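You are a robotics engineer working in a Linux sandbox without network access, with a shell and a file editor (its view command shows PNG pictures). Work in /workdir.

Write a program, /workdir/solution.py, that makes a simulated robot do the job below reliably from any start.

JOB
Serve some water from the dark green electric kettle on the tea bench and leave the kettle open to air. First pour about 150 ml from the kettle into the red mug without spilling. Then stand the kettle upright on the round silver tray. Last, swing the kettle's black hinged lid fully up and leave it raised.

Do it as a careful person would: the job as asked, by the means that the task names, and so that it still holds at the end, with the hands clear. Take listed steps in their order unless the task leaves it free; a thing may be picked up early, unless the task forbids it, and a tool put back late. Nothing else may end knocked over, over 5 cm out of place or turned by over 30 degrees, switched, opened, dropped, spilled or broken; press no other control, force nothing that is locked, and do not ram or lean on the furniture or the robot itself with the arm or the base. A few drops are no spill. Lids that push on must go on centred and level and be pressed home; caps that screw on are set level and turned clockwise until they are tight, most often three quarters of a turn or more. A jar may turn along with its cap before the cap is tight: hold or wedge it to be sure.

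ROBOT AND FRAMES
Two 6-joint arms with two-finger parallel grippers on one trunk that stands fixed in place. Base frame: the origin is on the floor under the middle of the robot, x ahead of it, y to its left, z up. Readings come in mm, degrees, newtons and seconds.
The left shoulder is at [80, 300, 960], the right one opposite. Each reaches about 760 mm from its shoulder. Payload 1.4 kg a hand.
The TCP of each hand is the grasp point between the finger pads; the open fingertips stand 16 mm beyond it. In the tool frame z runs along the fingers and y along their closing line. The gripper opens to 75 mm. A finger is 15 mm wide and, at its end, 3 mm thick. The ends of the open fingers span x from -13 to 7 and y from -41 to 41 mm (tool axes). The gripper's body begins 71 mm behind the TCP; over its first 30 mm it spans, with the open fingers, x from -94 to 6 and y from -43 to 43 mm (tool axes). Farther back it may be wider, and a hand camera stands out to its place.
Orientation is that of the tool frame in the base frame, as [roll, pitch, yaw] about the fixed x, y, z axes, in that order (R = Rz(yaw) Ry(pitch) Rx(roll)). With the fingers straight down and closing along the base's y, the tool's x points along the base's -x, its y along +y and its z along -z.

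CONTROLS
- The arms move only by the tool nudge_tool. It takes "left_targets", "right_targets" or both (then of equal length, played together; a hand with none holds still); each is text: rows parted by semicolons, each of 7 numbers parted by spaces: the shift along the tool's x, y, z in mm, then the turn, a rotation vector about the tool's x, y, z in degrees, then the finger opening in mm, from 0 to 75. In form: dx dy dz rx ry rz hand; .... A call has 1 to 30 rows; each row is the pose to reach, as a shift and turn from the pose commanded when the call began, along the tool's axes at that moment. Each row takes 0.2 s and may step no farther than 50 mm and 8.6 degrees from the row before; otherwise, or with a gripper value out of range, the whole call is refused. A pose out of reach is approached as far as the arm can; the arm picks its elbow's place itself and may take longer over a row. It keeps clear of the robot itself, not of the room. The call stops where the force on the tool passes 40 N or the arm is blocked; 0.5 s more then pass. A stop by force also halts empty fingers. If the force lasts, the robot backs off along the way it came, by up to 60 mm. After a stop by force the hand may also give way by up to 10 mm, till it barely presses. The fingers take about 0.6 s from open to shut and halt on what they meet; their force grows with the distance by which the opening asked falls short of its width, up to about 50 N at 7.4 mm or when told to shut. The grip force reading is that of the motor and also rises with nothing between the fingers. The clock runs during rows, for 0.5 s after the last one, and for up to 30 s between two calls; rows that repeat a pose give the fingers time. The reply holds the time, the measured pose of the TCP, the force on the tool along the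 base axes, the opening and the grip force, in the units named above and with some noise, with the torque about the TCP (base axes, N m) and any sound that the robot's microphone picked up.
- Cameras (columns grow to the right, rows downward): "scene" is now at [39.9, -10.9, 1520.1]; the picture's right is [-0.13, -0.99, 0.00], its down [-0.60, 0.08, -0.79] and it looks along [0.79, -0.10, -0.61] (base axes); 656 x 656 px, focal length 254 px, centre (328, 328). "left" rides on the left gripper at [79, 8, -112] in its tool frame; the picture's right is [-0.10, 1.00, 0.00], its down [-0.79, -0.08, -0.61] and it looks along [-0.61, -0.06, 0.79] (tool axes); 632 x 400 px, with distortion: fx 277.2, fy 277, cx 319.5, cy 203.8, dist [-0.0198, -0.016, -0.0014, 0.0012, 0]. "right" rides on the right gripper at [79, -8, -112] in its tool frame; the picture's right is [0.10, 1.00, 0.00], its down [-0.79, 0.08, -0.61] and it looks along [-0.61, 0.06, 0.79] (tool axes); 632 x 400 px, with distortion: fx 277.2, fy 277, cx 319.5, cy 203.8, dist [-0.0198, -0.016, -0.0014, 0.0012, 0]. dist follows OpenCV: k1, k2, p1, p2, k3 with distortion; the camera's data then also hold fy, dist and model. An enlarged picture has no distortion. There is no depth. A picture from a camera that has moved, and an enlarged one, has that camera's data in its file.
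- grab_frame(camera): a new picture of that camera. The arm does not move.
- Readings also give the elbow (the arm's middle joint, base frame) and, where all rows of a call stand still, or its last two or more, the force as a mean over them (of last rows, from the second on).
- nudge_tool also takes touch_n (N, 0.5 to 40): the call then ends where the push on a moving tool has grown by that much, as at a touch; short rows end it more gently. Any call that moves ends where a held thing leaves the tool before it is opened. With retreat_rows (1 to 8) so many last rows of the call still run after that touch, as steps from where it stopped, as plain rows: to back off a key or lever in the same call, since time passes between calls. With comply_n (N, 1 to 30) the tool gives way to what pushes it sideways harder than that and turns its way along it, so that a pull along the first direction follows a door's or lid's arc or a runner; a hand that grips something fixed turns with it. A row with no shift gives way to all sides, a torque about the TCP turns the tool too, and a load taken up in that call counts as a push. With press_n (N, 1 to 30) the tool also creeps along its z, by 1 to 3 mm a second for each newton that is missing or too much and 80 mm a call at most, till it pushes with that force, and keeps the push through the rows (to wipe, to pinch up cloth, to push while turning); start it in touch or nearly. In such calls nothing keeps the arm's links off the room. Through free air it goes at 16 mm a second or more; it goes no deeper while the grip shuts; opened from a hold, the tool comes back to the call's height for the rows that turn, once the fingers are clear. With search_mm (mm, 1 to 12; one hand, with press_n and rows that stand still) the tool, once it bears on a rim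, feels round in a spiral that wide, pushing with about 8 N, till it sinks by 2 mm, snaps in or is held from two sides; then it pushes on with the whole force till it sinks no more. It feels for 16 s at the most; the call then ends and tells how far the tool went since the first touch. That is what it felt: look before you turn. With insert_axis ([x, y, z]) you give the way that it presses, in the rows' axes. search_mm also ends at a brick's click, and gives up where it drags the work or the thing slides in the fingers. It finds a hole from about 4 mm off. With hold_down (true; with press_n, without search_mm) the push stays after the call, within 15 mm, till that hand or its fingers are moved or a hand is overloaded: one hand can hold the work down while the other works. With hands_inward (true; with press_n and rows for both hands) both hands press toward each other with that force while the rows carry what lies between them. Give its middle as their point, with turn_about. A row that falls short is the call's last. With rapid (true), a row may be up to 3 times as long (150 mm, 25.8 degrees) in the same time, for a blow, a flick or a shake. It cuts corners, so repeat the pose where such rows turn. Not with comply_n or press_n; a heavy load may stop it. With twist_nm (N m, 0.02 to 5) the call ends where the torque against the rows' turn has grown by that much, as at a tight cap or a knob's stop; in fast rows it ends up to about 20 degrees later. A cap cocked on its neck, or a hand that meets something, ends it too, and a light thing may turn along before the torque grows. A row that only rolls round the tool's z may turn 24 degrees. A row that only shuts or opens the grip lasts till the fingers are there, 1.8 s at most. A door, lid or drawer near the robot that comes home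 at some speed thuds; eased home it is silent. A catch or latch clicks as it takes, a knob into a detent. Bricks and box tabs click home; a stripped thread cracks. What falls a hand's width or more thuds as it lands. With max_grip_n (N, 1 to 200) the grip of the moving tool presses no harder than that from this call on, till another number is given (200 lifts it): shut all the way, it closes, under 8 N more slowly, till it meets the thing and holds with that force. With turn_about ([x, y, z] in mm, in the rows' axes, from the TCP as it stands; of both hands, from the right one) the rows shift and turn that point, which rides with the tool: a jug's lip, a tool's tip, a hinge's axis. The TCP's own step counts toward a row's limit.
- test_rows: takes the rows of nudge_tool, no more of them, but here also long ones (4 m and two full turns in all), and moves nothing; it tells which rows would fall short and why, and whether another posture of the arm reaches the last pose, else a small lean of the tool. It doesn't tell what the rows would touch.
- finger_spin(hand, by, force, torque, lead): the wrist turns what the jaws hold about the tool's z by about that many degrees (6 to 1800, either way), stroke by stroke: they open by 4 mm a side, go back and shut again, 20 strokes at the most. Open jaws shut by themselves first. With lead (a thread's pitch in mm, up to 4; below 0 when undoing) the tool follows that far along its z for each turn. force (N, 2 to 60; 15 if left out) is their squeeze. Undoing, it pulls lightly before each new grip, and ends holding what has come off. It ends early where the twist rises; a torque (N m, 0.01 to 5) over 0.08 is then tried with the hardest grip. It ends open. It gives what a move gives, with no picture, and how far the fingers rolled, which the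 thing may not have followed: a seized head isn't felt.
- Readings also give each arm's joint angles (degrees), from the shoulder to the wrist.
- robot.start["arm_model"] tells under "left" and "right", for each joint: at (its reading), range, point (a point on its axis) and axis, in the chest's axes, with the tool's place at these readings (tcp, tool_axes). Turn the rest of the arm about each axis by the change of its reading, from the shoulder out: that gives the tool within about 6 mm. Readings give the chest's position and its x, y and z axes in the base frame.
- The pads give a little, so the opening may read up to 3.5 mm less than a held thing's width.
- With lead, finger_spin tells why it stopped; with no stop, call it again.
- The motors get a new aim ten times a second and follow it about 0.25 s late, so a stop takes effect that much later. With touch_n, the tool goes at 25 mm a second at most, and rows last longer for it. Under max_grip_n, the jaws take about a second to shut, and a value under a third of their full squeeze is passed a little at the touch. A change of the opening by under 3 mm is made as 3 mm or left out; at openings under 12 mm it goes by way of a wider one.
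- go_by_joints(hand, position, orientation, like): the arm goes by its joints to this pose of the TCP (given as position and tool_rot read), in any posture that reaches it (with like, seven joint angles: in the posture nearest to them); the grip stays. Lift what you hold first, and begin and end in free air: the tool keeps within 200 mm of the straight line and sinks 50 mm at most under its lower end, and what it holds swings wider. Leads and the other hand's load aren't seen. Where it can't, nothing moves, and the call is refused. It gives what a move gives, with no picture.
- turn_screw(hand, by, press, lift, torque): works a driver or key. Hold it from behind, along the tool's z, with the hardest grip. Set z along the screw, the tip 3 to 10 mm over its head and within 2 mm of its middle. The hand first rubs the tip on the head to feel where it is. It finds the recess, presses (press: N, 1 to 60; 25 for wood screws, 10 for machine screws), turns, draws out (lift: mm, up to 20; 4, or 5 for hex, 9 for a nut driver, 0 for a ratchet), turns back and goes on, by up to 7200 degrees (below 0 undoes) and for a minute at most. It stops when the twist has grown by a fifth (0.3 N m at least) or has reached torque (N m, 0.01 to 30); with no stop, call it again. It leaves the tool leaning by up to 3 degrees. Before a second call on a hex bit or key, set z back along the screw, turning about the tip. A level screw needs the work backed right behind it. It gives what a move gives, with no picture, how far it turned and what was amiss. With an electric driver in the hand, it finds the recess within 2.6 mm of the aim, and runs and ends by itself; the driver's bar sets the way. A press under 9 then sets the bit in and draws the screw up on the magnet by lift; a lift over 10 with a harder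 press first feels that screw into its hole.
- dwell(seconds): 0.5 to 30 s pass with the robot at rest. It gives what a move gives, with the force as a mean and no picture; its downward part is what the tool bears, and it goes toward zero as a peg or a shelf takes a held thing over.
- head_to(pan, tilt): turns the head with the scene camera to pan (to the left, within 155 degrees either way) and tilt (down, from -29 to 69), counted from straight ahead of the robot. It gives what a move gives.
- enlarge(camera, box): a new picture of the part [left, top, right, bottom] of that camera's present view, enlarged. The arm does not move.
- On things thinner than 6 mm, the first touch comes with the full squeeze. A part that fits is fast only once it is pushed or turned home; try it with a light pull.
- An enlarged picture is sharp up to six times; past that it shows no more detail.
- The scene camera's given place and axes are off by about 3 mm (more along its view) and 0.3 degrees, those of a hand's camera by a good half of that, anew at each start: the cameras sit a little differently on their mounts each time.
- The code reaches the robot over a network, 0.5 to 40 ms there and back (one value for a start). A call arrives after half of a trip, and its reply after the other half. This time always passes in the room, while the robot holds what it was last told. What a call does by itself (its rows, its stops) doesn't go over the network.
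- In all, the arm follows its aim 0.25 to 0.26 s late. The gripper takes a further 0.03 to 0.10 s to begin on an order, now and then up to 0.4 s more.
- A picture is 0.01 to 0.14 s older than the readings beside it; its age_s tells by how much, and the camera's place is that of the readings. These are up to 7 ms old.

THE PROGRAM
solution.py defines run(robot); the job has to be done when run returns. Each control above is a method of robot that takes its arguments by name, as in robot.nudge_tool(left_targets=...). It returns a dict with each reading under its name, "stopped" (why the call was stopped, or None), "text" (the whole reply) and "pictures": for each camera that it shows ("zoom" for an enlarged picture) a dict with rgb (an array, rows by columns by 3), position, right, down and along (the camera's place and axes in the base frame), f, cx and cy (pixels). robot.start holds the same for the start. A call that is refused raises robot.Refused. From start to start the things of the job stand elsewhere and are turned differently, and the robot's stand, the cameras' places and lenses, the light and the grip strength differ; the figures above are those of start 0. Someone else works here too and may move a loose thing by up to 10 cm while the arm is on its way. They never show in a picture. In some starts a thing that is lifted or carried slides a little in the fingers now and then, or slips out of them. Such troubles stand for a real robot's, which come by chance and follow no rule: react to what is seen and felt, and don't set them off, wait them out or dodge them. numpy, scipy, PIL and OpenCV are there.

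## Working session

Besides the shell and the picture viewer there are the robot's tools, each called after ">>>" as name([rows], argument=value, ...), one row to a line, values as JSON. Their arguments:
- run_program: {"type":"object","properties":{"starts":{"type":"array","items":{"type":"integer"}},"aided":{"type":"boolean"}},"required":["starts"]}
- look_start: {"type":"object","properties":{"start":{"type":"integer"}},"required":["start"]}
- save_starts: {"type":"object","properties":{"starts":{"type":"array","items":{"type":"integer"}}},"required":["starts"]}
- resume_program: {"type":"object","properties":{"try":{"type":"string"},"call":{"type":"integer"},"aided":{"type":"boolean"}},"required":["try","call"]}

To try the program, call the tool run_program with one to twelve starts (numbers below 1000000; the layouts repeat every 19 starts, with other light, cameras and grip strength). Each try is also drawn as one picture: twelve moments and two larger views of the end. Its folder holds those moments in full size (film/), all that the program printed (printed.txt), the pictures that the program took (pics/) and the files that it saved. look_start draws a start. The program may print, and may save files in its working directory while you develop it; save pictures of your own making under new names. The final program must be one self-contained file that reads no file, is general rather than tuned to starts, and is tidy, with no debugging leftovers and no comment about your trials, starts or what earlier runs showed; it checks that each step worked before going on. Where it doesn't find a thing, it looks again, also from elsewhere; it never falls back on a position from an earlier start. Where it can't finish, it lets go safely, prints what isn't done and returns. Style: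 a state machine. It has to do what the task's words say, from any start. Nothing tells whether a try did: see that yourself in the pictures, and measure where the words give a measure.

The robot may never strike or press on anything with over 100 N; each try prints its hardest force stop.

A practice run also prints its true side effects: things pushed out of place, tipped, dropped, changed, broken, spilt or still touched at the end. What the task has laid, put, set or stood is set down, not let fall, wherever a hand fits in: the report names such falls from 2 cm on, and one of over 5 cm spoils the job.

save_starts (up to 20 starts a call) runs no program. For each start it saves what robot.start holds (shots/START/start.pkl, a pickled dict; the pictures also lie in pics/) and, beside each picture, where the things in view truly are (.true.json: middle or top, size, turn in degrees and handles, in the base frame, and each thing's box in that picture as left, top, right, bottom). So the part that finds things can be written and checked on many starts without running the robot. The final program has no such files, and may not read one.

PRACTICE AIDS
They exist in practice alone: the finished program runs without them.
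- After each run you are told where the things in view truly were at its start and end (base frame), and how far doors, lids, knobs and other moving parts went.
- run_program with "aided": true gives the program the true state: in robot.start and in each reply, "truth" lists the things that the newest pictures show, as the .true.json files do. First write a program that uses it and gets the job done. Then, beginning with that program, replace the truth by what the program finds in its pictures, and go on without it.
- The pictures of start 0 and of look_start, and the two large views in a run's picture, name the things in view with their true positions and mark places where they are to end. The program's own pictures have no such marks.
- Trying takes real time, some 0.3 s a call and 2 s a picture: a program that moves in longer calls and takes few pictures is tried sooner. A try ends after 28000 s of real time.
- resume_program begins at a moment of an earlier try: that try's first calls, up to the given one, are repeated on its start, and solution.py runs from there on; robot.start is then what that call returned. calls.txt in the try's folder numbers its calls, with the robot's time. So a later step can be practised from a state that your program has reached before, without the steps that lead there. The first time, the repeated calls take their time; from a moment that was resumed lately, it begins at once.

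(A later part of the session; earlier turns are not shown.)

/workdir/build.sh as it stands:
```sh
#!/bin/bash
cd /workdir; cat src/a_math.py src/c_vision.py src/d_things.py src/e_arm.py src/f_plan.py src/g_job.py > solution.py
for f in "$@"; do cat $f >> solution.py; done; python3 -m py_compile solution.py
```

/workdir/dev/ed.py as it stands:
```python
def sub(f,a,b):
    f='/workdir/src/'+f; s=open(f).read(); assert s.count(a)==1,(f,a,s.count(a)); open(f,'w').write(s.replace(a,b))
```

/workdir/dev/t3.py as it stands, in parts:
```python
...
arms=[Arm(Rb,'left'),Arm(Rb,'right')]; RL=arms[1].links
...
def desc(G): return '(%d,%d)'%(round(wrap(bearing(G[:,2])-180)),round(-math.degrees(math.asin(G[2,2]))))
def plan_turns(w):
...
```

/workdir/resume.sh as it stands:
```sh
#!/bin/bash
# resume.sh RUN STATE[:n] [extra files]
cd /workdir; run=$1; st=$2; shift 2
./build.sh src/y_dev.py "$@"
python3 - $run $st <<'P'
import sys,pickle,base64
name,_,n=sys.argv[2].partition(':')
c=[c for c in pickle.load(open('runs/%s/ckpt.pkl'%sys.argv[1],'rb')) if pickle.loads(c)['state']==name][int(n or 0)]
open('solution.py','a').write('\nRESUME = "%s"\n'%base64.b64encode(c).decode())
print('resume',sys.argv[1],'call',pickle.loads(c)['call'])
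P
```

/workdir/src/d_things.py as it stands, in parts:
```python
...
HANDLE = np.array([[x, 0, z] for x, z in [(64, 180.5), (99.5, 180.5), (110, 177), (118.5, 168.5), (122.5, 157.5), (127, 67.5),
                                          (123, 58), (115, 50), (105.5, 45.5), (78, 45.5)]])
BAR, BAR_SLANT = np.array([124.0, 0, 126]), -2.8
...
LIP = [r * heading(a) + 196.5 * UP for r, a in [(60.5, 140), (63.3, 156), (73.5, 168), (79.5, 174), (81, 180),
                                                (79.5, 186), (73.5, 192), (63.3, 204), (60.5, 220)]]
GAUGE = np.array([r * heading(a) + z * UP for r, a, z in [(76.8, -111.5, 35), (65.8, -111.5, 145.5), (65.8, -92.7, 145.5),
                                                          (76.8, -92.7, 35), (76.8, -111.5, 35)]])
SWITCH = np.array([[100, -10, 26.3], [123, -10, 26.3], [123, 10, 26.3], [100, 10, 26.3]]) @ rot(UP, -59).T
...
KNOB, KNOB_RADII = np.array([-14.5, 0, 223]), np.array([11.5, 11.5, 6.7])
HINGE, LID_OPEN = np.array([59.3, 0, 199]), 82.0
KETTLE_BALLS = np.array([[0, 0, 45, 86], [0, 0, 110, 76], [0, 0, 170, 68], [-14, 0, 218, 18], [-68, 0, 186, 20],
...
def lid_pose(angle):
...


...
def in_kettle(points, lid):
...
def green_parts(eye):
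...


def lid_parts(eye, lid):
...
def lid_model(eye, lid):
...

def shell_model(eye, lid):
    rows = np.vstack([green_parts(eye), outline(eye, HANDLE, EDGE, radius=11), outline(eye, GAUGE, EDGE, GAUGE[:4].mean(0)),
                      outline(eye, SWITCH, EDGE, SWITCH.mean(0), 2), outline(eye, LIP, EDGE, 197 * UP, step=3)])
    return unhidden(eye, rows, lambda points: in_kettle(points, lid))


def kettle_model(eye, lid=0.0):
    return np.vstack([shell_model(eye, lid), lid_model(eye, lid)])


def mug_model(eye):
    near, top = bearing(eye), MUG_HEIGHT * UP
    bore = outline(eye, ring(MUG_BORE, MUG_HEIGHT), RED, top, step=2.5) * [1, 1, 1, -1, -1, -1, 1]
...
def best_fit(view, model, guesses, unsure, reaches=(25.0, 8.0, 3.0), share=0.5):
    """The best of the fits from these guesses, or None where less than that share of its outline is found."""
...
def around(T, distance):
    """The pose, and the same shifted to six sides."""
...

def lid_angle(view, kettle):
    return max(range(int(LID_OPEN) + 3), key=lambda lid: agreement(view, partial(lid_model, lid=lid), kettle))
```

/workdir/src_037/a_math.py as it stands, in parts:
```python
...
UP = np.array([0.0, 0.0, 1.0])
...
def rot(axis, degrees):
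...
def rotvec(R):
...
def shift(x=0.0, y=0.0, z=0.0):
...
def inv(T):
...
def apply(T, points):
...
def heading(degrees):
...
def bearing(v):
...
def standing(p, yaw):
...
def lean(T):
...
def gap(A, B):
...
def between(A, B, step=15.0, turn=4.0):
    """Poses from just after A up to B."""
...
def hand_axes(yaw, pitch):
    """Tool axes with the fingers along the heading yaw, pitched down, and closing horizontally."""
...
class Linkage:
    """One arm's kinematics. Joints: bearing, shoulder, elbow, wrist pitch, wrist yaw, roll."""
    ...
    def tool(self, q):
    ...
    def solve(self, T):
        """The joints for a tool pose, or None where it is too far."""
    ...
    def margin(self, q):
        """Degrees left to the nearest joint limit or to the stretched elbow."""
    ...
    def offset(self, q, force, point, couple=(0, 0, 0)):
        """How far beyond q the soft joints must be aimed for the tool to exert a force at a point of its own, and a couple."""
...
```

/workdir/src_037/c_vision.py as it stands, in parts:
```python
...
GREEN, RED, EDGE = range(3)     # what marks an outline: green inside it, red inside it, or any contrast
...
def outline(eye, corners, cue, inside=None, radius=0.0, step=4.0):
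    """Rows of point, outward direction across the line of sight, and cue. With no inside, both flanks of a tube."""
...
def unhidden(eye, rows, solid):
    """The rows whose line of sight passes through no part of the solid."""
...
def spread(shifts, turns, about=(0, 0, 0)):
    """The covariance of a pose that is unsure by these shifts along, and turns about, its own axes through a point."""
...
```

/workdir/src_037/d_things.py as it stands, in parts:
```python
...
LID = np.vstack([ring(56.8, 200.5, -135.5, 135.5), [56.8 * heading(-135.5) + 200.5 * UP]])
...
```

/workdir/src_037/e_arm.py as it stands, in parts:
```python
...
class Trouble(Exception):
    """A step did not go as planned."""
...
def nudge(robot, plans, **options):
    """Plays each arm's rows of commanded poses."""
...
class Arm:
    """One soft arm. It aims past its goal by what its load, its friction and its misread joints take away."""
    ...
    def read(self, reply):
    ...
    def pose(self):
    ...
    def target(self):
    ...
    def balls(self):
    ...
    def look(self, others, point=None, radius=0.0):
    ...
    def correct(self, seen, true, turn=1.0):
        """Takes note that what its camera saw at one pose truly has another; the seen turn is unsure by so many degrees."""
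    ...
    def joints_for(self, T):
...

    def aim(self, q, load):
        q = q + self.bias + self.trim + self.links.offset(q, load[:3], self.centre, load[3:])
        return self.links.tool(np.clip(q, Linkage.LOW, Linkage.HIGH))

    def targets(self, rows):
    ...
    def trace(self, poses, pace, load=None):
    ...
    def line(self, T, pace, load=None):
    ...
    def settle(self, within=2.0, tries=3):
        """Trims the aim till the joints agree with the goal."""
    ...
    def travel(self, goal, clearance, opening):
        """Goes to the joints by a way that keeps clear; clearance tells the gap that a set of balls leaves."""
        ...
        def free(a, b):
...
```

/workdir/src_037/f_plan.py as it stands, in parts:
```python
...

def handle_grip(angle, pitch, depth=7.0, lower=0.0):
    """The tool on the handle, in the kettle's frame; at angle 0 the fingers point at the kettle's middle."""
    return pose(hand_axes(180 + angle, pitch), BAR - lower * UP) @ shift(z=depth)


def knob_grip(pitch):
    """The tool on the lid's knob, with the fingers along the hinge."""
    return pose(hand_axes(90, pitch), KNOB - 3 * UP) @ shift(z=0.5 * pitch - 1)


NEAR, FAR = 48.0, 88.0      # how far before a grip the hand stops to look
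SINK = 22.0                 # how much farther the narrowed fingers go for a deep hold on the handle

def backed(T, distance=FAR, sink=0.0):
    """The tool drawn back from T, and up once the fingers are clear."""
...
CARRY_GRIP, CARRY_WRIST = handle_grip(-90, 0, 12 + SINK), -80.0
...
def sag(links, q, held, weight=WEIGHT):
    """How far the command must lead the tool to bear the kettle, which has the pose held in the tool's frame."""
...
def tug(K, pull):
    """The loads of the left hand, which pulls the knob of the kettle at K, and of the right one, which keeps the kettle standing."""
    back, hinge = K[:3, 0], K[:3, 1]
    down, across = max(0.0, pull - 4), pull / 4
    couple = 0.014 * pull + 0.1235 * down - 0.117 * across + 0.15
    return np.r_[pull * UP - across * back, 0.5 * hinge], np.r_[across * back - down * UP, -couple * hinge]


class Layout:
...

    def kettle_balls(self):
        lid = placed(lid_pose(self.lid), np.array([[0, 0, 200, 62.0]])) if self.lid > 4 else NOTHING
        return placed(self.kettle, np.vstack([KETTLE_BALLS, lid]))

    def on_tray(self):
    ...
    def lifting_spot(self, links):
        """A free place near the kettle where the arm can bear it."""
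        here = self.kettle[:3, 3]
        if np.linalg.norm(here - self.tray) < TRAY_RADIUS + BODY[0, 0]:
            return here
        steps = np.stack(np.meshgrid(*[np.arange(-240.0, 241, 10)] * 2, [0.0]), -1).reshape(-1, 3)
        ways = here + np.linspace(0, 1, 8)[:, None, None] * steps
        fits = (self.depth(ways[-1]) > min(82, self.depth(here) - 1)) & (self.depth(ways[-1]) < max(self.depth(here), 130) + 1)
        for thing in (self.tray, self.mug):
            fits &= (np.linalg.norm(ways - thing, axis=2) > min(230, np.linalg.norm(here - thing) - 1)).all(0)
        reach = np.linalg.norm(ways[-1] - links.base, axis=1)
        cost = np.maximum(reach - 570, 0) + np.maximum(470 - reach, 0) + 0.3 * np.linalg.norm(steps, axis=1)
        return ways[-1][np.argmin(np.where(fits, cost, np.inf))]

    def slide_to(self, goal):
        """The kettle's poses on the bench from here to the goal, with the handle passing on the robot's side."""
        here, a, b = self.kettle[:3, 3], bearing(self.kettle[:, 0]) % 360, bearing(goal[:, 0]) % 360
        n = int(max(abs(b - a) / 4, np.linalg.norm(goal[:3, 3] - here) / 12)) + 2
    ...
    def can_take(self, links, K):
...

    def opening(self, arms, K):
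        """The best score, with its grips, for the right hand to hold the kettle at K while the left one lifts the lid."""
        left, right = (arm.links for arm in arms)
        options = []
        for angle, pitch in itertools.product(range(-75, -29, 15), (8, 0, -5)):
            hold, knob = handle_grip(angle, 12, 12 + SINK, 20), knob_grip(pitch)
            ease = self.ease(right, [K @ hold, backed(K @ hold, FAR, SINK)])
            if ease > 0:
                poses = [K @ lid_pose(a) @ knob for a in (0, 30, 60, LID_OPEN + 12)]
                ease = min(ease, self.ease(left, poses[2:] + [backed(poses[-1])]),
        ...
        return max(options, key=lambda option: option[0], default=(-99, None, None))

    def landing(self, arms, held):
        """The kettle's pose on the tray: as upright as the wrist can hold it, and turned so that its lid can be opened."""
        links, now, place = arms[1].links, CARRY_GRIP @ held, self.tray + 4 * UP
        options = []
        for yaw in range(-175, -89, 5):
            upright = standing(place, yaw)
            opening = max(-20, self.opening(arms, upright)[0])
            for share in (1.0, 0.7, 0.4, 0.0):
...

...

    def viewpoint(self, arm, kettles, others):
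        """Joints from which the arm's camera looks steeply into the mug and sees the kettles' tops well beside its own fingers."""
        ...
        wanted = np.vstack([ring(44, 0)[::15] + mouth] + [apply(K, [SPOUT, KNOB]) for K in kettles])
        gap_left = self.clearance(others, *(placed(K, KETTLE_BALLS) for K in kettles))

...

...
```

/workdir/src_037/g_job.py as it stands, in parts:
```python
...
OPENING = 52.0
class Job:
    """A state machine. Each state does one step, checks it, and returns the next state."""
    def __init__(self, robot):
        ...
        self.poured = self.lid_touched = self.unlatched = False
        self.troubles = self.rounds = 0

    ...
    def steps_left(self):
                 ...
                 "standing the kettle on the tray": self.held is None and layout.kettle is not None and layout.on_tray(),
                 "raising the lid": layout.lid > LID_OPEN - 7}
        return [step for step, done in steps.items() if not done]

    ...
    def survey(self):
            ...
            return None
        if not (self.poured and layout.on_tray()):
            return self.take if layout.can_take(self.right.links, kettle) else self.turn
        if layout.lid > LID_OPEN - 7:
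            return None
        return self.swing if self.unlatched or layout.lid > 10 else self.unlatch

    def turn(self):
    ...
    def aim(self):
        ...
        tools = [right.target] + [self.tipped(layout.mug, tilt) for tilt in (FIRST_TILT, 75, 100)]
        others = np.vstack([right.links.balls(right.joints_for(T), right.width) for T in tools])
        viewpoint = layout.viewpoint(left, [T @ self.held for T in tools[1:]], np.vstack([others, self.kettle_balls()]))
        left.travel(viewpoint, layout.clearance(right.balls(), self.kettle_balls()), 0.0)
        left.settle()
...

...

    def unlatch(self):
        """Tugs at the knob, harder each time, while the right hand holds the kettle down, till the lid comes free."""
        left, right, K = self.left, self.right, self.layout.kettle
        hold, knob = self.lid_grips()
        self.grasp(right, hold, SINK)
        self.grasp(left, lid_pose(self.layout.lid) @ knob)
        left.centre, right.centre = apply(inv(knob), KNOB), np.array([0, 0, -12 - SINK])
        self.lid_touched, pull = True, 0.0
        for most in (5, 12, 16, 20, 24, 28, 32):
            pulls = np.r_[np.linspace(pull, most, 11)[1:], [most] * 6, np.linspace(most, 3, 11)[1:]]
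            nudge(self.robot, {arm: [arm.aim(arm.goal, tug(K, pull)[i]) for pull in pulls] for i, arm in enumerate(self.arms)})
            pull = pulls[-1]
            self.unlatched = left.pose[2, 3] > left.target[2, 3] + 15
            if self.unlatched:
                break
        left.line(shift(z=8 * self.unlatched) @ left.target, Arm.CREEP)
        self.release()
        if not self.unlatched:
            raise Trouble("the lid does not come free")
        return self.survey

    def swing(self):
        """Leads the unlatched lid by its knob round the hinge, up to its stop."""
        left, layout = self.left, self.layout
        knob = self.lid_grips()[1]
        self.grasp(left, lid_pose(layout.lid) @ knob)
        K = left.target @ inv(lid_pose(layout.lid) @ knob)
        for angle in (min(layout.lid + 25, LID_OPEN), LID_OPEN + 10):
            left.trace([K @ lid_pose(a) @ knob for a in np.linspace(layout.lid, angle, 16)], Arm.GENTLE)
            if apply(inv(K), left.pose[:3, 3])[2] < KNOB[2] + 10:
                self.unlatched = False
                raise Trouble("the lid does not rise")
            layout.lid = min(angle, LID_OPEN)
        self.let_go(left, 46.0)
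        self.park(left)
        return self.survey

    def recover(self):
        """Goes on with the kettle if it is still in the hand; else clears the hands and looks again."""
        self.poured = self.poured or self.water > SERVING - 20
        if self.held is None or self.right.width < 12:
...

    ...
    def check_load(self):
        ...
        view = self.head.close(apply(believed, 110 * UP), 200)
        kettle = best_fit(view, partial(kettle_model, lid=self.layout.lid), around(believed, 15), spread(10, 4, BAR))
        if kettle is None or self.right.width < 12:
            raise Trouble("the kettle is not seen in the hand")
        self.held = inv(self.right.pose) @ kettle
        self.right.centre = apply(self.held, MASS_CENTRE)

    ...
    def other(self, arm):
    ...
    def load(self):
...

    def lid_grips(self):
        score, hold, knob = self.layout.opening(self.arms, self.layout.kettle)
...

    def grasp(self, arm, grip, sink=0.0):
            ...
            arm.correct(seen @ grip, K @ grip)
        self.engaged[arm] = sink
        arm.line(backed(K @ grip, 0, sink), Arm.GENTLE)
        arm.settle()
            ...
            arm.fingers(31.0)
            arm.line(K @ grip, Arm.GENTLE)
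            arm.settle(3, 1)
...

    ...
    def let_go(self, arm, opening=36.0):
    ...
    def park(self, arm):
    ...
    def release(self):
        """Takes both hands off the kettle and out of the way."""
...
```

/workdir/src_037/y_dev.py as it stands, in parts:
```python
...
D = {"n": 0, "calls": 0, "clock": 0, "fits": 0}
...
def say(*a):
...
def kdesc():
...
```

View /tmp/m.png

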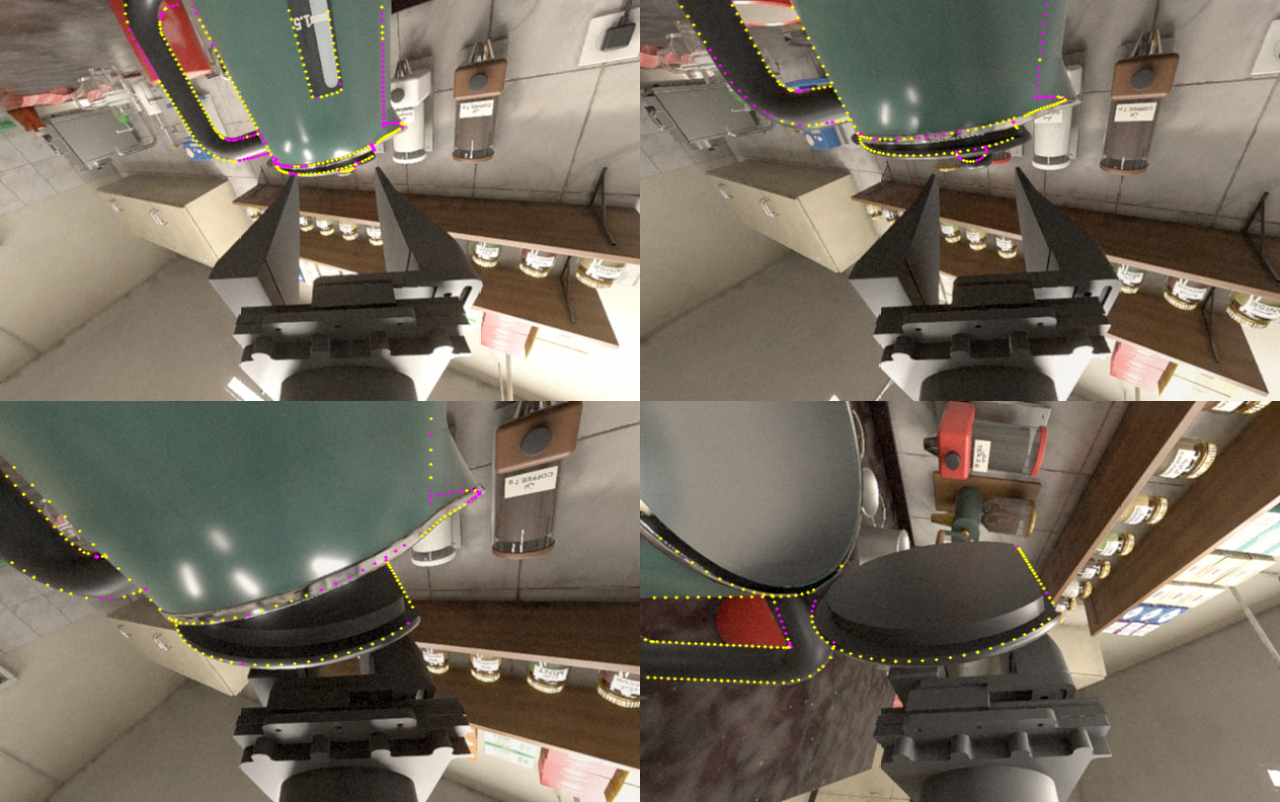

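```bash
cd /workdir && python3 - <<'E'
exec(open('/workdir/dev/ed.py').read())
f='d_things.py'
sub(f,'''def shell_model(eye, lid):
    rows = np.vstack([green_parts(eye), outline(eye, HANDLE, EDGE, radius=11), outline(eye, GAUGE, EDGE, GAUGE[:4].mean(0)),
                      outline(eye, SWITCH, EDGE, SWITCH.mean(0), 2), outline(eye, LIP, EDGE, 197 * UP, step=3)])
    return unhidden(eye, rows, lambda points: in_kettle(points, lid))


def kettle_model(eye, lid=0.0):
    return np.vstack([shell_model(eye, lid), lid_model(eye, lid)])
''','''def kettle_model(eye, lid=0.0):
    rows = np.vstack([green_parts(eye), lid_parts(eye, lid), outline(eye, HANDLE, EDGE, radius=11),
                      outline(eye, GAUGE, EDGE, GAUGE[:4].mean(0)), outline(eye, SWITCH, EDGE, SWITCH.mean(0), 2),
                      outline(eye, LIP, EDGE, 197 * UP, step=3)])
    return unhidden(eye, rows, lambda points: in_kettle(points, lid))
''')
sub(f,'HINGE, LID_OPEN = np.array([59.3, 0, 199]), 82.0','HINGE, LID_AJAR, LID_OPEN = np.array([59.3, 0, 199]), 3.0, 82.0')
sub(f,'''def lid_angle(view, kettle):
    return max(range(int(LID_OPEN) + 3), key''','''def lid_angle(view, kettle, most=LID_OPEN + 2):
    return max(range(int(most) + 1), key''')
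f='f_plan.py'
sub(f,'return pose(hand_axes(180 + angle, pitch), BAR','return pose(rot([0, 1, 0], BAR_SLANT) @ hand_axes(180 + angle, pitch), BAR')
sub(f,'KNOB - 3 * UP) @ shift(z=0.5 * pitch - 1)','KNOB - (3 + min(0, pitch) / 4) * UP) @ shift(z=0.5 * max(0, pitch) - 1)')
sub(f,'''SINK = 22.0  ''','''LOOKOUT = shift(50, 0, -125)    # from here, before the knob, the hand's camera sees most of the kettle
SINK = 22.0  ''')
sub(f,'''        for thing in (self.tray, self.mug):
            fits &= (np.linalg.norm(ways - thing, axis=2) > min(230, np.linalg.norm(here - thing) - 1)).all(0)
        reach = np.linalg.norm(ways[-1] - links.base, axis=1)
        cost = np.maximum(reach - 570, 0) + np.maximum(470 - reach, 0) + 0.3 * np.linalg.norm(steps, axis=1)
''','''        reach = np.linalg.norm(ways[-1] - links.base, axis=1)
        cost = np.maximum(reach - 570, 0) + np.maximum(470 - reach, 0) + 0.3 * np.linalg.norm(steps, axis=1)
        for thing in (self.tray, self.mug):
            distances = np.linalg.norm(ways - thing, axis=2)
            fits &= (distances > min(230, np.linalg.norm(here - thing) - 1)).all(0)
            cost += 3 * np.maximum(235 - distances[-1], 0)
''')
s=open('/workdir/src/'+f).read()
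a=s.index('    def opening('); b=s.index('    def landing(')
s=s[:a]+'''    def lifting(self, links, K, angles, *others):
        """The best score, with its grip, for the left hand to lead the lid of the kettle at K through these angles."""
        options = []
        for pitch in (8, 0, -5, -10):
            poses = [K @ lid_pose(a) @ knob_grip(pitch) for a in angles]
            ease = self.ease(links, poses + [poses[0] @ LOOKOUT, backed(poses[0]), backed(poses[-1])], *others)
            options.append((min(ease, 12) + (pitch + 10) / 4 - 50 * (ease < 3), knob_grip(pitch)))
        return max(options, key=lambda option: option[0])

    def unlatching(self, arms, K):
        """The best score, with its grips, for the right hand to hold the kettle at K while the left one tugs at the lid."""
        left, right = (arm.links for arm in arms)
        options = []
        for angle in range(-75, -29, 15):
            hold = handle_grip(angle, 12, 12 + SINK, 20)
            ease = self.ease(right, [K @ hold, backed(K @ hold, FAR, SINK)])
            if ease > 3:
                score, knob = self.lifting(left, K, (0, 30), right.balls(right.solve(K @ hold), 22))
                options.append((score + min(ease - 12, 0) - angle / 6, hold, knob))
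        return max(options, key=lambda option: option[0], default=(-99, None, None))

    def opening(self, arms, K, unlatched=False):
        """The score for all that remains to be done to the lid; below zero it cannot be done."""
        swing = self.lifting(arms[0].links, K, np.linspace(self.lid, LID_OPEN + 6, 3))[0]
        return swing if unlatched or swing < 0 else min(swing + 5, self.unlatching(arms, K)[0])

'''+s[b:]
open('/workdir/src/'+f,'w').write(s)
sub(f,'''        links, now, place = arms[1].links, CARRY_GRIP @ held, self.tray + 4 * UP
''','''        links, now, away = arms[1].links, CARRY_GRIP @ held, self.tray - arms[0].links.base
        place = self.tray + 4 * UP - np.clip(np.linalg.norm(away) - 670, 0, 15) * heading(bearing(away))
''')
sub(f,'max(-20, self.opening(arms, upright)[0])','max(-20, self.opening(arms, upright))')
sub(f,'def viewpoint(self, arm, kettles, others):','def viewpoint(self, arm, kettles, others, aims):')
sub(f,'gap_left = self.clearance(others, *(placed','gap_left = self.clearance(others, aims, *(placed')
f='g_job.py'
sub(f,'''        if not (self.poured and layout.on_tray()):
            return self.take if layout.can_take(self.right.links, kettle) else self.turn
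        if layout.lid > LID_OPEN - 7:
            return None
        return self.swing if self.unlatched or layout.lid > 10 else self.unlatch
''','''        self.unlatched = self.unlatched or layout.lid > 10
        if self.poured and layout.on_tray():
            if layout.lid > LID_OPEN - (4 if self.swings < 3 else 8):
                return None
            if layout.opening(self.arms, kettle, self.unlatched) >= 0:
                return self.swing if self.unlatched else self.unlatch
        return self.take if layout.can_take(self.right.links, kettle) else self.turn
''')
sub(f,'self.troubles = self.rounds = 0','self.troubles = self.rounds = self.swings = 0')
sub(f,'layout.lid > LID_OPEN - 7}','layout.lid > LID_OPEN - 8}')
sub(f,'''        others = np.vstack([right.links.balls(right.joints_for(T), right.width) for T in tools])
        viewpoint = layout.viewpoint(left, [T @ self.held for T in tools[1:]], np.vstack([others, self.kettle_balls()]))
''','''        joints = [right.joints_for(T) for T in tools]
        others, aims = (np.vstack([right.links.balls(q, right.width) for q in way])
                        for way in (joints, [right.lead(q, self.load()) for q in joints]))
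        viewpoint = layout.viewpoint(left, [T @ self.held for T in tools[1:]], np.vstack([others, self.kettle_balls()]), aims)
''')
s=open('/workdir/src/'+f).read()
a=s.index('    def unlatch('); b=s.index('    def recover(')
s=s[:a]+'''    def unlatch(self):
        """Tugs at the knob, harder each time, while the right hand holds the kettle down, till the lid comes free."""
        left, right, K = self.left, self.right, self.layout.kettle
        _, hold, knob = self.layout.unlatching(self.arms, K)
        self.grasp(right, hold, SINK)
        self.grasp(left, knob, lookout=LOOKOUT)
        left.centre, right.centre = apply(inv(knob), KNOB), np.array([0, 0, -12 - SINK])
        self.lid_touched, pull = True, 0.0
        for most in range(12, 33, 4):
            pulls = np.r_[np.linspace(pull, most, 11)[1:], [most] * 6, np.linspace(most, 2.2, 11)[1:]]
            nudge(self.robot, {arm: [arm.aim(arm.goal, tug(K, pull)[i]) for pull in pulls] for i, arm in enumerate(self.arms)})
            pull = pulls[-1]
            self.unlatched = left.pose[2, 3] > left.target[2, 3] + 12 or self.lid_in_hand(0.0) >= LID_AJAR
            if self.unlatched:
                break
        left.line(shift(z=8 * self.unlatched) @ left.target, Arm.CREEP)
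        self.release()
        if not self.unlatched:
            raise Trouble("the lid does not come free")
        return self.survey

    def swing(self):
        """Leads the unlatched lid by its knob round the hinge, up to its stop."""
        left, layout = self.left, self.layout
        angle = layout.lid if layout.lid > 10 else LID_AJAR
        knob = layout.lifting(left.links, layout.kettle, np.linspace(angle, LID_OPEN + 6, 3))[1]
        self.grasp(left, lid_pose(angle) @ knob, lookout=LOOKOUT)
        K = left.target @ inv(lid_pose(angle) @ knob)
        self.swings += 1

        def lead(start, end):
            left.trace([K @ lid_pose(a) @ knob for a in np.linspace(start, end, 16)], Arm.GENTLE)
            return end

        if angle < 10:
            angle = lead(angle, 15.0)
            self.unlatched = self.lid_in_hand(angle) > 5
            if not self.unlatched:
                raise Trouble("the lid does not rise")
        lead(angle, LID_OPEN + 2.5)
        layout.lid = LID_OPEN
        self.let_go(left, 46.0)
        self.park(left)
        return self.survey

'''+s[b:]
a=s.index('    def lid_grips('); b=s.index('        self.engaged[arm] = sink')
s=s[:a]+'''    def line_up(self, arm, grip, scatter, limit):
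        """Sets the arm's idea of its pose right by how its camera sees the kettle."""
        K, model = self.layout.kettle, partial(kettle_model, lid=self.layout.lid)
        arm.settle()
        seen = best_fit(arm.look(self.other(arm).balls()), model, around(K, scatter), spread(scatter, 1 + scatter / 8, BAR))
        if seen is None or gap(K @ grip, seen @ grip)[0] > limit:
            raise Trouble("the kettle is not where it was")
        arm.correct(seen @ grip, K @ grip)

    def grasp(self, arm, grip, sink=0.0, lookout=None):
        """Takes the kettle by the grip, lining the hand up by its camera on the way."""
        layout, T = self.layout, self.layout.kettle @ grip
        far, near = backed(T, FAR, sink), backed(T, NEAR, sink)
        clearance = layout.clearance(layout.kettle_balls(), self.other(arm).balls())
        arm.travel(arm.joints_for(far if lookout is None else T @ lookout), clearance, OPENING)
        self.line_up(arm, grip, 15, 45)
        arm.trace(between(arm.target, far) + between(far, near), Arm.GENTLE)
        self.line_up(arm, grip, 5, 15)
'''+s[b:]
open('/workdir/src/'+f,'w').write(s)
sub(f,'arm.line(backed(K @ grip, 0, sink), Arm.GENTLE)','arm.line(backed(T, 0, sink), Arm.GENTLE)')
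sub(f,'arm.line(K @ grip, Arm.GENTLE)','arm.line(T, Arm.GENTLE)')
sub(f,'''    def kettle_balls(self):
        if self.held is not None:''','''    def lid_in_hand(self, expected):
        """The angle of the slightly open lid, seen from the hand at its knob."""
        view = self.left.look(self.right.balls())
        kettle = best_fit(view, partial(kettle_model, lid=expected), around(self.layout.kettle, 8), spread(8, 2, KNOB))
        if kettle is None:
            raise Trouble("the left camera does not see the kettle")
        return lid_angle(view, kettle, 30)

    def kettle_balls(self):
        if self.held is not None:''')
sub(f,'''        kettle = best_fit(view, partial(kettle_model, lid=self.layout.lid), around(believed, 15), spread(10, 4, BAR))
        if kettle is None or self.right.width < 12:
            raise Trouble("the kettle is not seen in the hand")
        self.held = inv(self.right.pose) @ kettle
''','''        kettle = best_fit(view, partial(kettle_model, lid=self.layout.lid), around(believed, 15), spread(10, 4, BAR), share=0.7)
        if self.right.width < 12:
            raise Trouble("the kettle is not in the hand")
        if kettle is not None:
            self.held = inv(self.right.pose) @ kettle
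''')
f='e_arm.py'
sub(f,'''    def aim(self, q, load):
        q = q + self.bias + self.trim + self.links.offset(q, load[:3], self.centre, load[3:])
        return self.links.tool(np.clip(q, Linkage.LOW, Linkage.HIGH))
''','''    def lead(self, q, load):
        """The joints to ask for so that the arm gets to q under the load."""
        return np.clip(q + self.bias + self.trim + self.links.offset(q, load[:3], self.centre, load[3:]), Linkage.LOW, Linkage.HIGH)

    def aim(self, q, load):
        return self.links.tool(self.lead(q, load))
''')
E
cat > /tmp/a.py <<'E'
import sys; sys.argv=['x']
exec(open('/workdir/dev/t3.py').read())
for s in range(19):
    w=layout(s); o=plan_turns(w); t=time.time(); K=w.landing(arms,inv(CARRY_GRIP)); t=time.time()-t
    sc,h,k=w.unlatching(arms,K); s2,k2=w.lifting(arms[0].links,K,(3,45,88))
    print(s,o,'|| yaw %d lean %.1f sag %d %.1fs unl %d %s %d swing %d %d'%(bearing(K[:,0]),lean(K),sag(RL,RL.solve(K@CARRY_GRIP),inv(CARRY_GRIP)),t,sc,desc(h),-math.degrees(math.asin(k[2,2])),s2,-math.degrees(math.asin(k2[2,2]))))
E
python3 /tmp/a.py
```

```text
0  l(-76,25)->[533.  84.] -103 | take wr -55 spot [533.  84.] sag 81 ease 7 || yaw -125 lean 0.0 sag 91 0.2s unl 29 (-76,13) 7 swing 14 0
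1  | take wr -44 spot [440. 158.] sag 79 ease 7 || yaw -119 lean 0.0 sag 92 0.3s unl 29 (-76,13) 7 swing 16 7
2  | take wr -46 spot [537. 136.] sag 86 ease 7 || yaw -125 lean 0.0 sag 93 0.2s unl 29 (-76,13) 7 swing 16 7
3  l(-61,25)->[534. 216.] -95 | take wr -56 spot [534. 216.] sag 96 ease 7 || yaw -119 lean 0.0 sag 102 0.2s unl 29 (-76,13) 7 swing 16 7
4  l(30,14)->[473. 150.] 165 r(30,14)->[447. 150.] -127 r(-15,15)->[437. 150.] -91 | take wr -56 spot [437. 150.] sag 77 ease 8 || yaw -119 lean 0.0 sag 92 0.2s unl 29 (-76,13) 7 swing 16 7
5  r(0,15)->[435. 135.] -92 | take wr -55 spot [435. 135.] sag 76 ease 8 || yaw -115 lean 0.0 sag 92 0.2s unl 29 (-76,13) 7 swing 16 7
6  | take wr -52 spot [390. 208.] sag 80 ease 8 || yaw -110 lean 0.0 sag 94 0.2s unl 29 (-76,13) 7 swing 16 7
7  l(-45,14)->[536. 158.] -107 | take wr -67 spot [536. 148.] sag 88 ease 7 || yaw -125 lean 0.0 sag 103 0.2s unl 27 (-76,13) 0 swing 14 0Traceback (most recent call last):
  File "/tmp/a.py", line 6, in <module>
    print(s,o,'|| yaw %d lean %.1f sag %d %.1fs unl %d %s %d swing %d %d'%(bearing(K[:,0]),lean(K),sag(RL,RL.solve(K@CARRY_GRIP),inv(CARRY_GRIP)),t,sc,desc(h),-math.degrees(math.asin(k[2,2])),s2,-math.degrees(math.asin(k2[2,2]))))
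                                                                                                                                                       ~~~~^^^
  File "<string>", line 7, in desc
TypeError: 'NoneType' object is not subscriptable
```

```bash
cd /workdir && cat > /tmp/b.py <<'E'
import sys; sys.argv=['x']
exec(open('/workdir/dev/t3.py').read())
w=layout(8); print(w.mug,w.tray)
for yaw in range(-150,-89,10):
    K=standing(w.tray+4*UP,yaw); T=K@CARRY_GRIP
    print(yaw,'carry',[round(w.ease(RL,[P])) for P in (T,backed(T,NEAR,SINK),backed(T,FAR,SINK))],'holds',[(a,round(w.ease(RL,[K@handle_grip(a,12,34,20)])),round(w.ease(RL,[backed(K@handle_grip(a,12,34,20),FAR,SINK)]))) for a in range(-75,1,15)], round(w.opening(arms,K)))
print(bearing(w.landing(arms,inv(CARRY_GRIP))[:,0]))
E
python3 /tmp/b.py
```

```text
[ 484.  -289.5  920. ] [ 488. -102.  920.]
-150 carry [-121, -116, -107] holds [(-75, 11, -43), (-60, 19, -5), (-45, 20, 17), (-30, 20, 35), (-15, 21, 34), (0, 21, 34)] 22
-140 carry [-125, -123, -116] holds [(-75, 17, -10), (-60, 15, 15), (-45, 16, 33), (-30, 19, 34), (-15, 21, 33), (0, 21, 38)] 22
-130 carry [11, -128, -122] holds [(-75, 3, 14), (-60, 3, 31), (-45, 6, 34), (-30, 10, 33), (-15, 11, 37), (0, 10, 24)] 20
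-120 carry [9, 13, 4] holds [(-75, -7, 29), (-60, -5, 35), (-45, 0, 33), (-30, 2, 37), (-15, 1, 29), (0, 0, 15)] -99
-110 carry [4, 19, 22] holds [(-75, -11, 36), (-60, -7, 34), (-45, -5, 36), (-30, -6, 31), (-15, -5, 18), (0, -13, -3)] -99
-100 carry [4, 17, 26] holds [(-75, -10, 35), (-60, -9, 31), (-45, -9, 26), (-30, -9, 22), (-15, -21, 13), (0, -31, -40)] -99
-90 carry [2, 9, 26] holds [(-75, -9, 26), (-60, -10, 22), (-45, -20, 19), (-30, -30, 15), (-15, -37, -23), (0, -15, -99)] -144
-115.0
```

```bash
cd /workdir && cat > /tmp/b.py <<'E'
import sys; sys.argv=['x']
exec(open('/workdir/dev/t3.py').read())
w=layout(8); print(w.mug,w.tray)
g=w.clearance()
for yaw in (-130,-120,-110):
    K=standing(w.tray+4*UP,yaw)
    for p,l in ((12,20),(0,0),(6,5),(24,20),(35,20)):
        o=[]
        for a in range(-90,-14,15):
            T=K@handle_grip(a,p,34,l); q=RL.solve(T); B=RL.balls(q,54); gs=[g(b[None]) for b in B]; i=np.argmin(gs)
            o.append((a,round(RL.margin(q)),round(gs[i]),int(i),round(w.ease(RL,[backed(T,FAR,SINK)]))))
        print(yaw,p,l,*o)
E
python3 /tmp/b.py
```

```text
[ 484.  -289.5  920. ] [ 488. -102.  920.]
-130 12 20 (-90, 16, 10, 13, -14) (-75, 32, 5, 13, 14) (-60, 36, 5, 13, 31) (-45, 33, 9, 13, 34) (-30, 33, 15, 14, 33) (-15, 35, 16, 16, 37)
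-130 0 0 (-90, 11, 24, 27, -122) (-75, 28, 25, 13, 5) (-60, 30, 24, 13, 25) (-45, 27, 27, 27, 22) (-30, 27, 28, 27, 22) (-15, 29, 29, 27, 25)
-130 6 5 (-90, 13, 22, 13, -34) (-75, 29, 18, 13, 9) (-60, 34, 17, 13, 27) (-45, 31, 21, 13, 29) (-30, 31, 27, 14, 29) (-15, 33, 26, 16, 32)
-130 24 20 (-90, 27, 8, 13, -4) (-75, 39, 2, 13, 26) (-60, 48, 1, 13, 41) (-45, 44, 5, 13, 51) (-30, 44, 12, 14, 50) (-15, 46, 16, 15, 54)
-130 35 20 (-90, 37, 8, 13, -5) (-75, 47, 2, 13, 19) (-60, 58, 1, 13, 34) (-45, 55, 3, 13, 42) (-30, 55, 10, 14, 43) (-15, 57, 14, 15, 39)
-120 12 20 (-90, 29, -10, 13, 13) (-75, 39, -11, 13, 29) (-60, 36, -7, 13, 35) (-45, 35, 0, 14, 33) (-30, 37, 2, 15, 37) (-15, 41, 1, 16, 29)
-120 0 0 (-90, 26, 13, 13, 4) (-75, 33, 13, 13, 24) (-60, 29, 16, 13, 23) (-45, 29, 19, 14, 22) (-30, 30, 18, 16, 24) (-15, 34, 16, 16, 21)
-120 6 5 (-90, 27, 5, 13, 7) (-75, 37, 5, 13, 25) (-60, 33, 8, 13, 30) (-45, 32, 13, 14, 29) (-30, 34, 14, 16, 32) (-15, 38, 12, 16, 24)
-120 24 20 (-90, 37, -14, 13, 25) (-75, 51, -15, 13, 38) (-60, 47, -12, 13, 52) (-45, 46, -5, 13, 50) (-30, 48, 0, 15, 50) (-15, 52, 2, 16, 40)
-120 35 20 (-90, 45, -15, 13, 18) (-75, 57, -17, 13, 35) (-60, 58, -15, 13, 43) (-45, 57, -9, 13, 45) (-30, 58, -2, 14, 42) (-15, 59, 2, 15, 32)
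-110 12 20 (-90, 43, -20, 13, 26) (-75, 39, -16, 13, 36) (-60, 38, -11, 14, 34) (-45, 39, -8, 15, 36) (-30, 43, -9, 16, 31) (-15, 34, -7, 16, 18)
-110 0 0 (-90, 36, 6, 13, 22) (-75, 33, 9, 13, 24) (-60, 31, 11, 15, 22) (-45, 33, 9, 16, 24) (-30, 36, 8, 16, 28) (-15, 29, -8, 26, 8)
-110 6 5 (-90, 40, -3, 13, 23) (-75, 36, 0, 13, 31) (-60, 35, 4, 14, 29) (-45, 36, 5, 16, 31) (-30, 40, 4, 16, 31) (-15, 31, -3, 26, 13)
-110 24 20 (-90, 49, -27, 13, 36) (-75, 50, -23, 13, 54) (-60, 49, -16, 14, 49) (-45, 50, -10, 15, 43) (-30, 54, -7, 16, 38) (-15, 41, -5, 16, 30)
-110 35 20 (-90, 54, -31, 13, 35) (-75, 61, -28, 13, 44) (-60, 60, -21, 13, 48) (-45, 61, -14, 14, 45) (-30, 62, -9, 15, 37) (-15, 50, -4, 16, 21)
```

```bash
cd /workdir && python3 - <<'E'
exec(open('/workdir/dev/ed.py').read())
f='f_plan.py'
sub(f,'handle_grip(angle, 12, 12 + SINK, 20)','handle_grip(angle, 4, 12 + SINK)')
sub(f,'def handle_grip(angle, pitch, depth=7.0, lower=0.0):','def handle_grip(angle, pitch, depth=7.0):')
sub(f,'BAR - lower * UP)','BAR)')
sub(f,'0.117 * across','0.097 * across')
E
python3 /tmp/a.py | sed 's/.*||//'
```

```text
 yaw -125 lean 0.0 sag 91 0.2s unl 29 (-75,5) 7 swing 14 0
 yaw -119 lean 0.0 sag 92 0.3s unl 29 (-75,5) 7 swing 16 7
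 yaw -125 lean 0.0 sag 93 0.2s unl 29 (-75,5) 7 swing 16 7
 yaw -119 lean 0.0 sag 102 0.3s unl 29 (-75,5) 7 swing 16 7
 yaw -119 lean 0.0 sag 92 0.3s unl 29 (-75,5) 7 swing 16 7
 yaw -115 lean 0.0 sag 92 0.3s unl 29 (-75,5) 7 swing 16 7
 yaw -110 lean 0.0 sag 94 0.2s unl 29 (-75,5) 7 swing 16 7
 yaw -125 lean 0.0 sag 103 0.2s unl 27 (-75,5) 0 swing 14 0
 yaw -115 lean 0.0 sag 92 0.2s unl 22 (-60,5) 7 swing 16 7
 yaw -105 lean 0.0 sag 90 0.2s unl 29 (-75,5) 7 swing 16 7
 yaw -125 lean 0.0 sag 97 0.2s unl 27 (-75,5) 0 swing 14 0
 yaw -125 lean 0.0 sag 89 0.2s unl 29 (-75,5) 7 swing 16 7
 yaw -130 lean 0.0 sag 94 0.2s unl 27 (-75,5) 0 swing 13 -4
 yaw -110 lean 0.0 sag 91 0.2s unl 29 (-75,5) 7 swing 16 7
 yaw -110 lean 0.0 sag 86 0.2s unl 29 (-75,5) 7 swing 16 7
 yaw -119 lean 0.0 sag 92 0.2s unl 29 (-75,5) 7 swing 16 7
 yaw -119 lean 0.0 sag 92 0.3s unl 29 (-75,5) 7 swing 16 7
 yaw -115 lean 0.0 sag 90 0.2s unl 29 (-75,5) 7 swing 16 7
 yaw -119 lean 0.0 sag 99 0.3s unl 29 (-75,5) 7 swing 16 7
```

```bash
cd /workdir && cat >> src/y_dev.py <<'E'

Job.swings = 0
_lih = Job.lid_in_hand
def lid_in_hand(self, e):
    r = _lih(self, e); say("  LID seen", r, kdesc()); return r
Job.lid_in_hand = lid_in_hand
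E
cat > dev/g5.py <<'E'

def swing(self):
    left, layout = self.left, self.layout
    angle = LID_AJAR
    knob = layout.lifting(left.links, layout.kettle, np.linspace(angle, LID_OPEN + 6, 3))[1]
    self.grasp(left, lid_pose(angle) @ knob, lookout=LOOKOUT)
    K = left.target @ inv(lid_pose(angle) @ knob)
    print("grasped", kdesc())
    for end in (15, 72, 76, 78, 80, 82, 84, 86, 88, 90):
        left.trace([K @ lid_pose(a) @ knob for a in np.linspace(angle, end, 16)], Arm.GENTLE); angle = end
        if end == 15: print(self.lid_in_hand(15))
        self.robot.grab_frame(camera="scene")
        print(end, kdesc()[-20:], "err", apply(inv(K), left.pose[:3, 3]) - apply(inv(K), left.target[:3, 3]), rotvec((inv(left.target) @ left.pose)[:3, :3]), D["reply"].get("left_torque"))
    raise SystemExit
Job.swing = swing
E
./resume.sh 036_start4 unlatch dev/g5.py
```

```text
resume 036_start4 call 196
```

>>> resume_program(try="036_start4", call=196, aided=true)

```text
start 4: the program ran to its end; ended at 378 s after 75 calls; force stops 0; side effects: kettle lid is still touched; picture: runs/038_start4/film.png
truly, at the start (base frame, mm): kettle middle [502.0, 183.0, 1018.0], turned 91.0 degrees; mug middle [565.0, -303.0, 969.0], turned -91.0 degrees; serving tray top [550.0, -60.0, 922.0], turned 0.0 degrees; kettle lid middle [501.0, 155.0, 1119.0], turned to -0.0 degrees (shut 0.0, open 82.0); saucer middle [670.0, 280.0, 928.0], turned -115.0 degrees; spoons drawer middle [528.0, 121.0, 764.0], slid to 0.0 (shut 0.0, open 336.0); tokens drawer middle [528.0, -330.0, 764.0], slid to 0.0 (shut 0.0, open 336.0); tea glass middle [660.0, -380.0, 966.0], turned 150.0 degrees; serving tray middle [550.0, -60.0, 930.0], turned 0.0 degrees
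truly, at the end (base frame, mm): kettle middle [538.0, -99.0, 1024.0], turned -116.0 degrees; mug middle [565.0, -303.0, 969.0], turned -91.0 degrees; serving tray top [550.0, -64.0, 922.0], turned 1.0 degrees; kettle lid middle [525.0, -128.0, 1181.0], turned to 82.0 degrees (shut 0.0, open 82.0); serving tray middle [550.0, -64.0, 930.0], turned 1.0 degrees; coffee pot middle [749.0, -139.0, 972.0], turned -80.0 degrees; tea glass middle [660.0, -380.0, 966.0], turned 150.0 degrees; coffee pot middle [748.0, -265.0, 978.0], turned -85.0 degrees; sugar plunger middle [934.0, -100.0, 1138.0], slid to -0.0 (shut 0.0, open 12.0); tea plunger middle [934.0, -260.0, 1138.0], slid to -0.0 (shut 0.0, open 12.0); steel jug middle [793.0, -406.0, 980.0], turned -160.0 degrees
truly, parts that move: kettle lid turns from 0 (shut) to 82 (open) degrees: -0 at the start, -0 to 82 on the way, 82 at the end; spoons drawer slides from 0 (shut) to 336 (open) mm: 0 at the start, 0 to 0 on the way, 0 at the end; tokens drawer slides from 0 (shut) to 336 (open) mm: 0 at the start, 0 to 0 on the way, 0 at the end; gas knob turns from 0 (shut) to 160 (open) degrees: 0 at the start, 0 to 0 on the way, 0 at the end; coffee plate dial turns from 0 (shut) to 160 (open) degrees: 0 at the start, 0 to 0 on the way, 0 at the end; mill crank turns from 0 (shut) to 360 (open) degrees: -0 at the start, -0 to -0 on the way, -0 at the end; tea plunger slides from 0 (shut) to 12 (open) mm: -0 at the start, -0 to -0 on the way, -0 at the end; sugar plunger slides from 0 (shut) to 12 (open) mm: -0 at the start, -0 to -0 on the way, -0 at the end
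grasped trueK [552.  -67.8 924.1] yaw -112 lean 0.1 lid 2.9
15
15 13 lean 0.1 lid 14.0 err [ 1.5 -0.3 -0.4] [ 0.3 -0.4 -1. ] None
72 15 lean 0.4 lid 71.1 err [ 0.4 -1.3  0.9] [-0.1 -0.2 -1.2] None
76 15 lean 0.5 lid 74.8 err [-0.  -0.9  0.8] [-0.2 -0.1 -1.4] None
78 15 lean 0.5 lid 76.9 err [ 0.9 -1.5  1.1] [-0.2 -0.2 -1.4] None
80 15 lean 0.7 lid 78.8 err [-0.8 -0.7  3. ] [-0.3 -0.1 -1.6] None
82 16 lean 0.7 lid 80.5 err [-0.8 -1.   2.6] [-0.2 -0.1 -1.8] None
84 15 lean 0.5 lid 82.0 err [-0.4 -0.7  1.4] [-0.3 -0.  -2. ] None
86 16 lean 1.1 lid 82.0 err [ 0.7 -2.   2.8] [-0.4 -0.3 -3.3] None
88 16 lean 2.0 lid 82.0 err [ 1.  -1.5  2.4] [-0.3 -0.5 -4.2] None
90 16 lean 3.3 lid 82.0 err [ 5.  -2.6  2.9] [-0.5 -0.9 -4.6] None
```

```bash
cd /workdir && ./lg 038_start4 "fingers|TUG|LID|==|fit" 230 | sed -E 's/w [0-9.]+ //' | head -30;  ./resume.sh 036_start18 unlatch dev/g5.py
```

```text
 196 0.0 == unlatch trueK [543.9 -63.4 923.9] yaw -118 lean 0.2 lid -0.0
 200 293.5 fit line_up kettle 223/277 n3 [548.1 -48.4 922.2] moved 11/5.1 vs true [12.3 10.7 -1.9] [0.1 0.1 4.4]
 203 296.4 fit line_up kettle 176/216 n3 [545.1 -57.6 926. ] moved 4/2.3 vs true [2.3 5.6 2.4] [0.8 -0.1 1.4]
 206 300.7 fingers 31.0 right pos [496.4 -170. 1045.7] err [0. 0.5 -1.6]  lag 4  trueK [540.3 -67.8 924. ] yaw -116 lean 0.1 lid -0.0
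 209 304.4 fingers 0.0 right pos [516.4 -176.7 1040.1] err [-1.2 -0.7 -5.4]  lag 11  trueK [551. -68. 926.7] yaw -114 lean 2.3 lid -0.0
 213 310.0 fit line_up kettle 181/242 n7 [536.4 -66. 912.5] moved 15/8.6 vs true [-4.7 7.8 -5.3] [-0.8 -4.1 1.7]
 216 314.1 fit line_up kettle 136/166 n1 [557.1 -49.1 921.8] moved 16/1.3 vs true [-4.8 24.2 -3.9] [0.7 -0.2 -5.2]
 220 319.2 fingers 0.0 left pos [556. -47.1 1143.9] err [1.1 1. 2. ]  lag 6  trueK [550.9 -68. 925.8] yaw -114 lean 1.6 lid 0.0
 222 325.6 TUG left pos [557.5 -46.6 1150.2] err [1.4 0.6 6.4]  lag 19  right pos [516.4 -176.8 1040.4] err [0.1 -0.1 0.3] dq [0. 0. 0. -0.1 0.3 -1.4] lag 6 w 22.9 load [0. 0. 0.] trueK [550.7 -69.4 925.2] yaw -114 lean 1.3
 223 325.6 fit lid_in_hand kettle 98/122 n6 [544.6 -47.8 926.3] moved 12/2.8 vs true [-13.9 23.6 -0.3] [-1.2 0.7 -4.8]
 223 325.6 LID seen 5 trueK [550.7 -69.4 925.2] yaw -114 lean 1.3 lid 4.9
 226 330.1 fingers 36.0 left pos [556.1 -47. 1147.2] err [0. 0. 0.]  lag 1  trueK [550.7 -69.4 925.2] yaw -114 lean 1.3 lid 2.9
 229 335.0 fingers 36.0 right pos [516.3 -174.9 1041.2] err [-0.1 1.9 0.7]  lag 2  trueK [551.1 -70.5 923.6] yaw -113 lean 0.3 lid 2.9
 233 347.2 == survey trueK [551.1 -70.5 923.6] yaw -113 lean 0.3 lid 2.9
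 236 348.2 fit kettle_near kettle 417/519 n1 [550.5 -65.6 925.6] moved 6/2.3 vs true [-1.1 3.8 0.7] [0.1 0.6 0.1]
 237 348.2 fit find_mug mug 192/205 n1 [558.4 -280.1 924.8] moved 10/0.3 vs true [-6.9 3.4 4.8]
 238 348.2 fit find_tray tray 95/100 n1 [550.9 -61.4 920. ] moved 3/0.5 
 241 355.1 fit line_up kettle 215/275 n7 [540.8 -72. 920.6] moved 13/5.9 vs true [-19.1 2.2 -2.8] [-1.3 -0.2 -5.5]
 244 359.2 fit line_up kettle 163/184 n1 [551.3 -58.2 923.8] moved 8/1.7 vs true [-2.6 13.7 0.9] [1.6 -0.5 0.4]
 249 365.0 fingers 0.0 left pos [558.1 -56.1 1148.3] err [-0.3 -1.7 -0.7]  lag 5  trueK [552. -67.8 924.1] yaw -112 lean 0.1 lid 2.9
 252 367.5 fit lid_in_hand kettle 138/162 n1 [558. -68.6 924.9] moved 8/2.1 vs true [0.7 1.7 0.6] [1.5 0.1 -1.2]
 252 367.5 LID seen 15 trueK [551.9 -68.1 924. ] yaw -113 lean 0.1 lid 14.0
resume 036_start18 call 166
```

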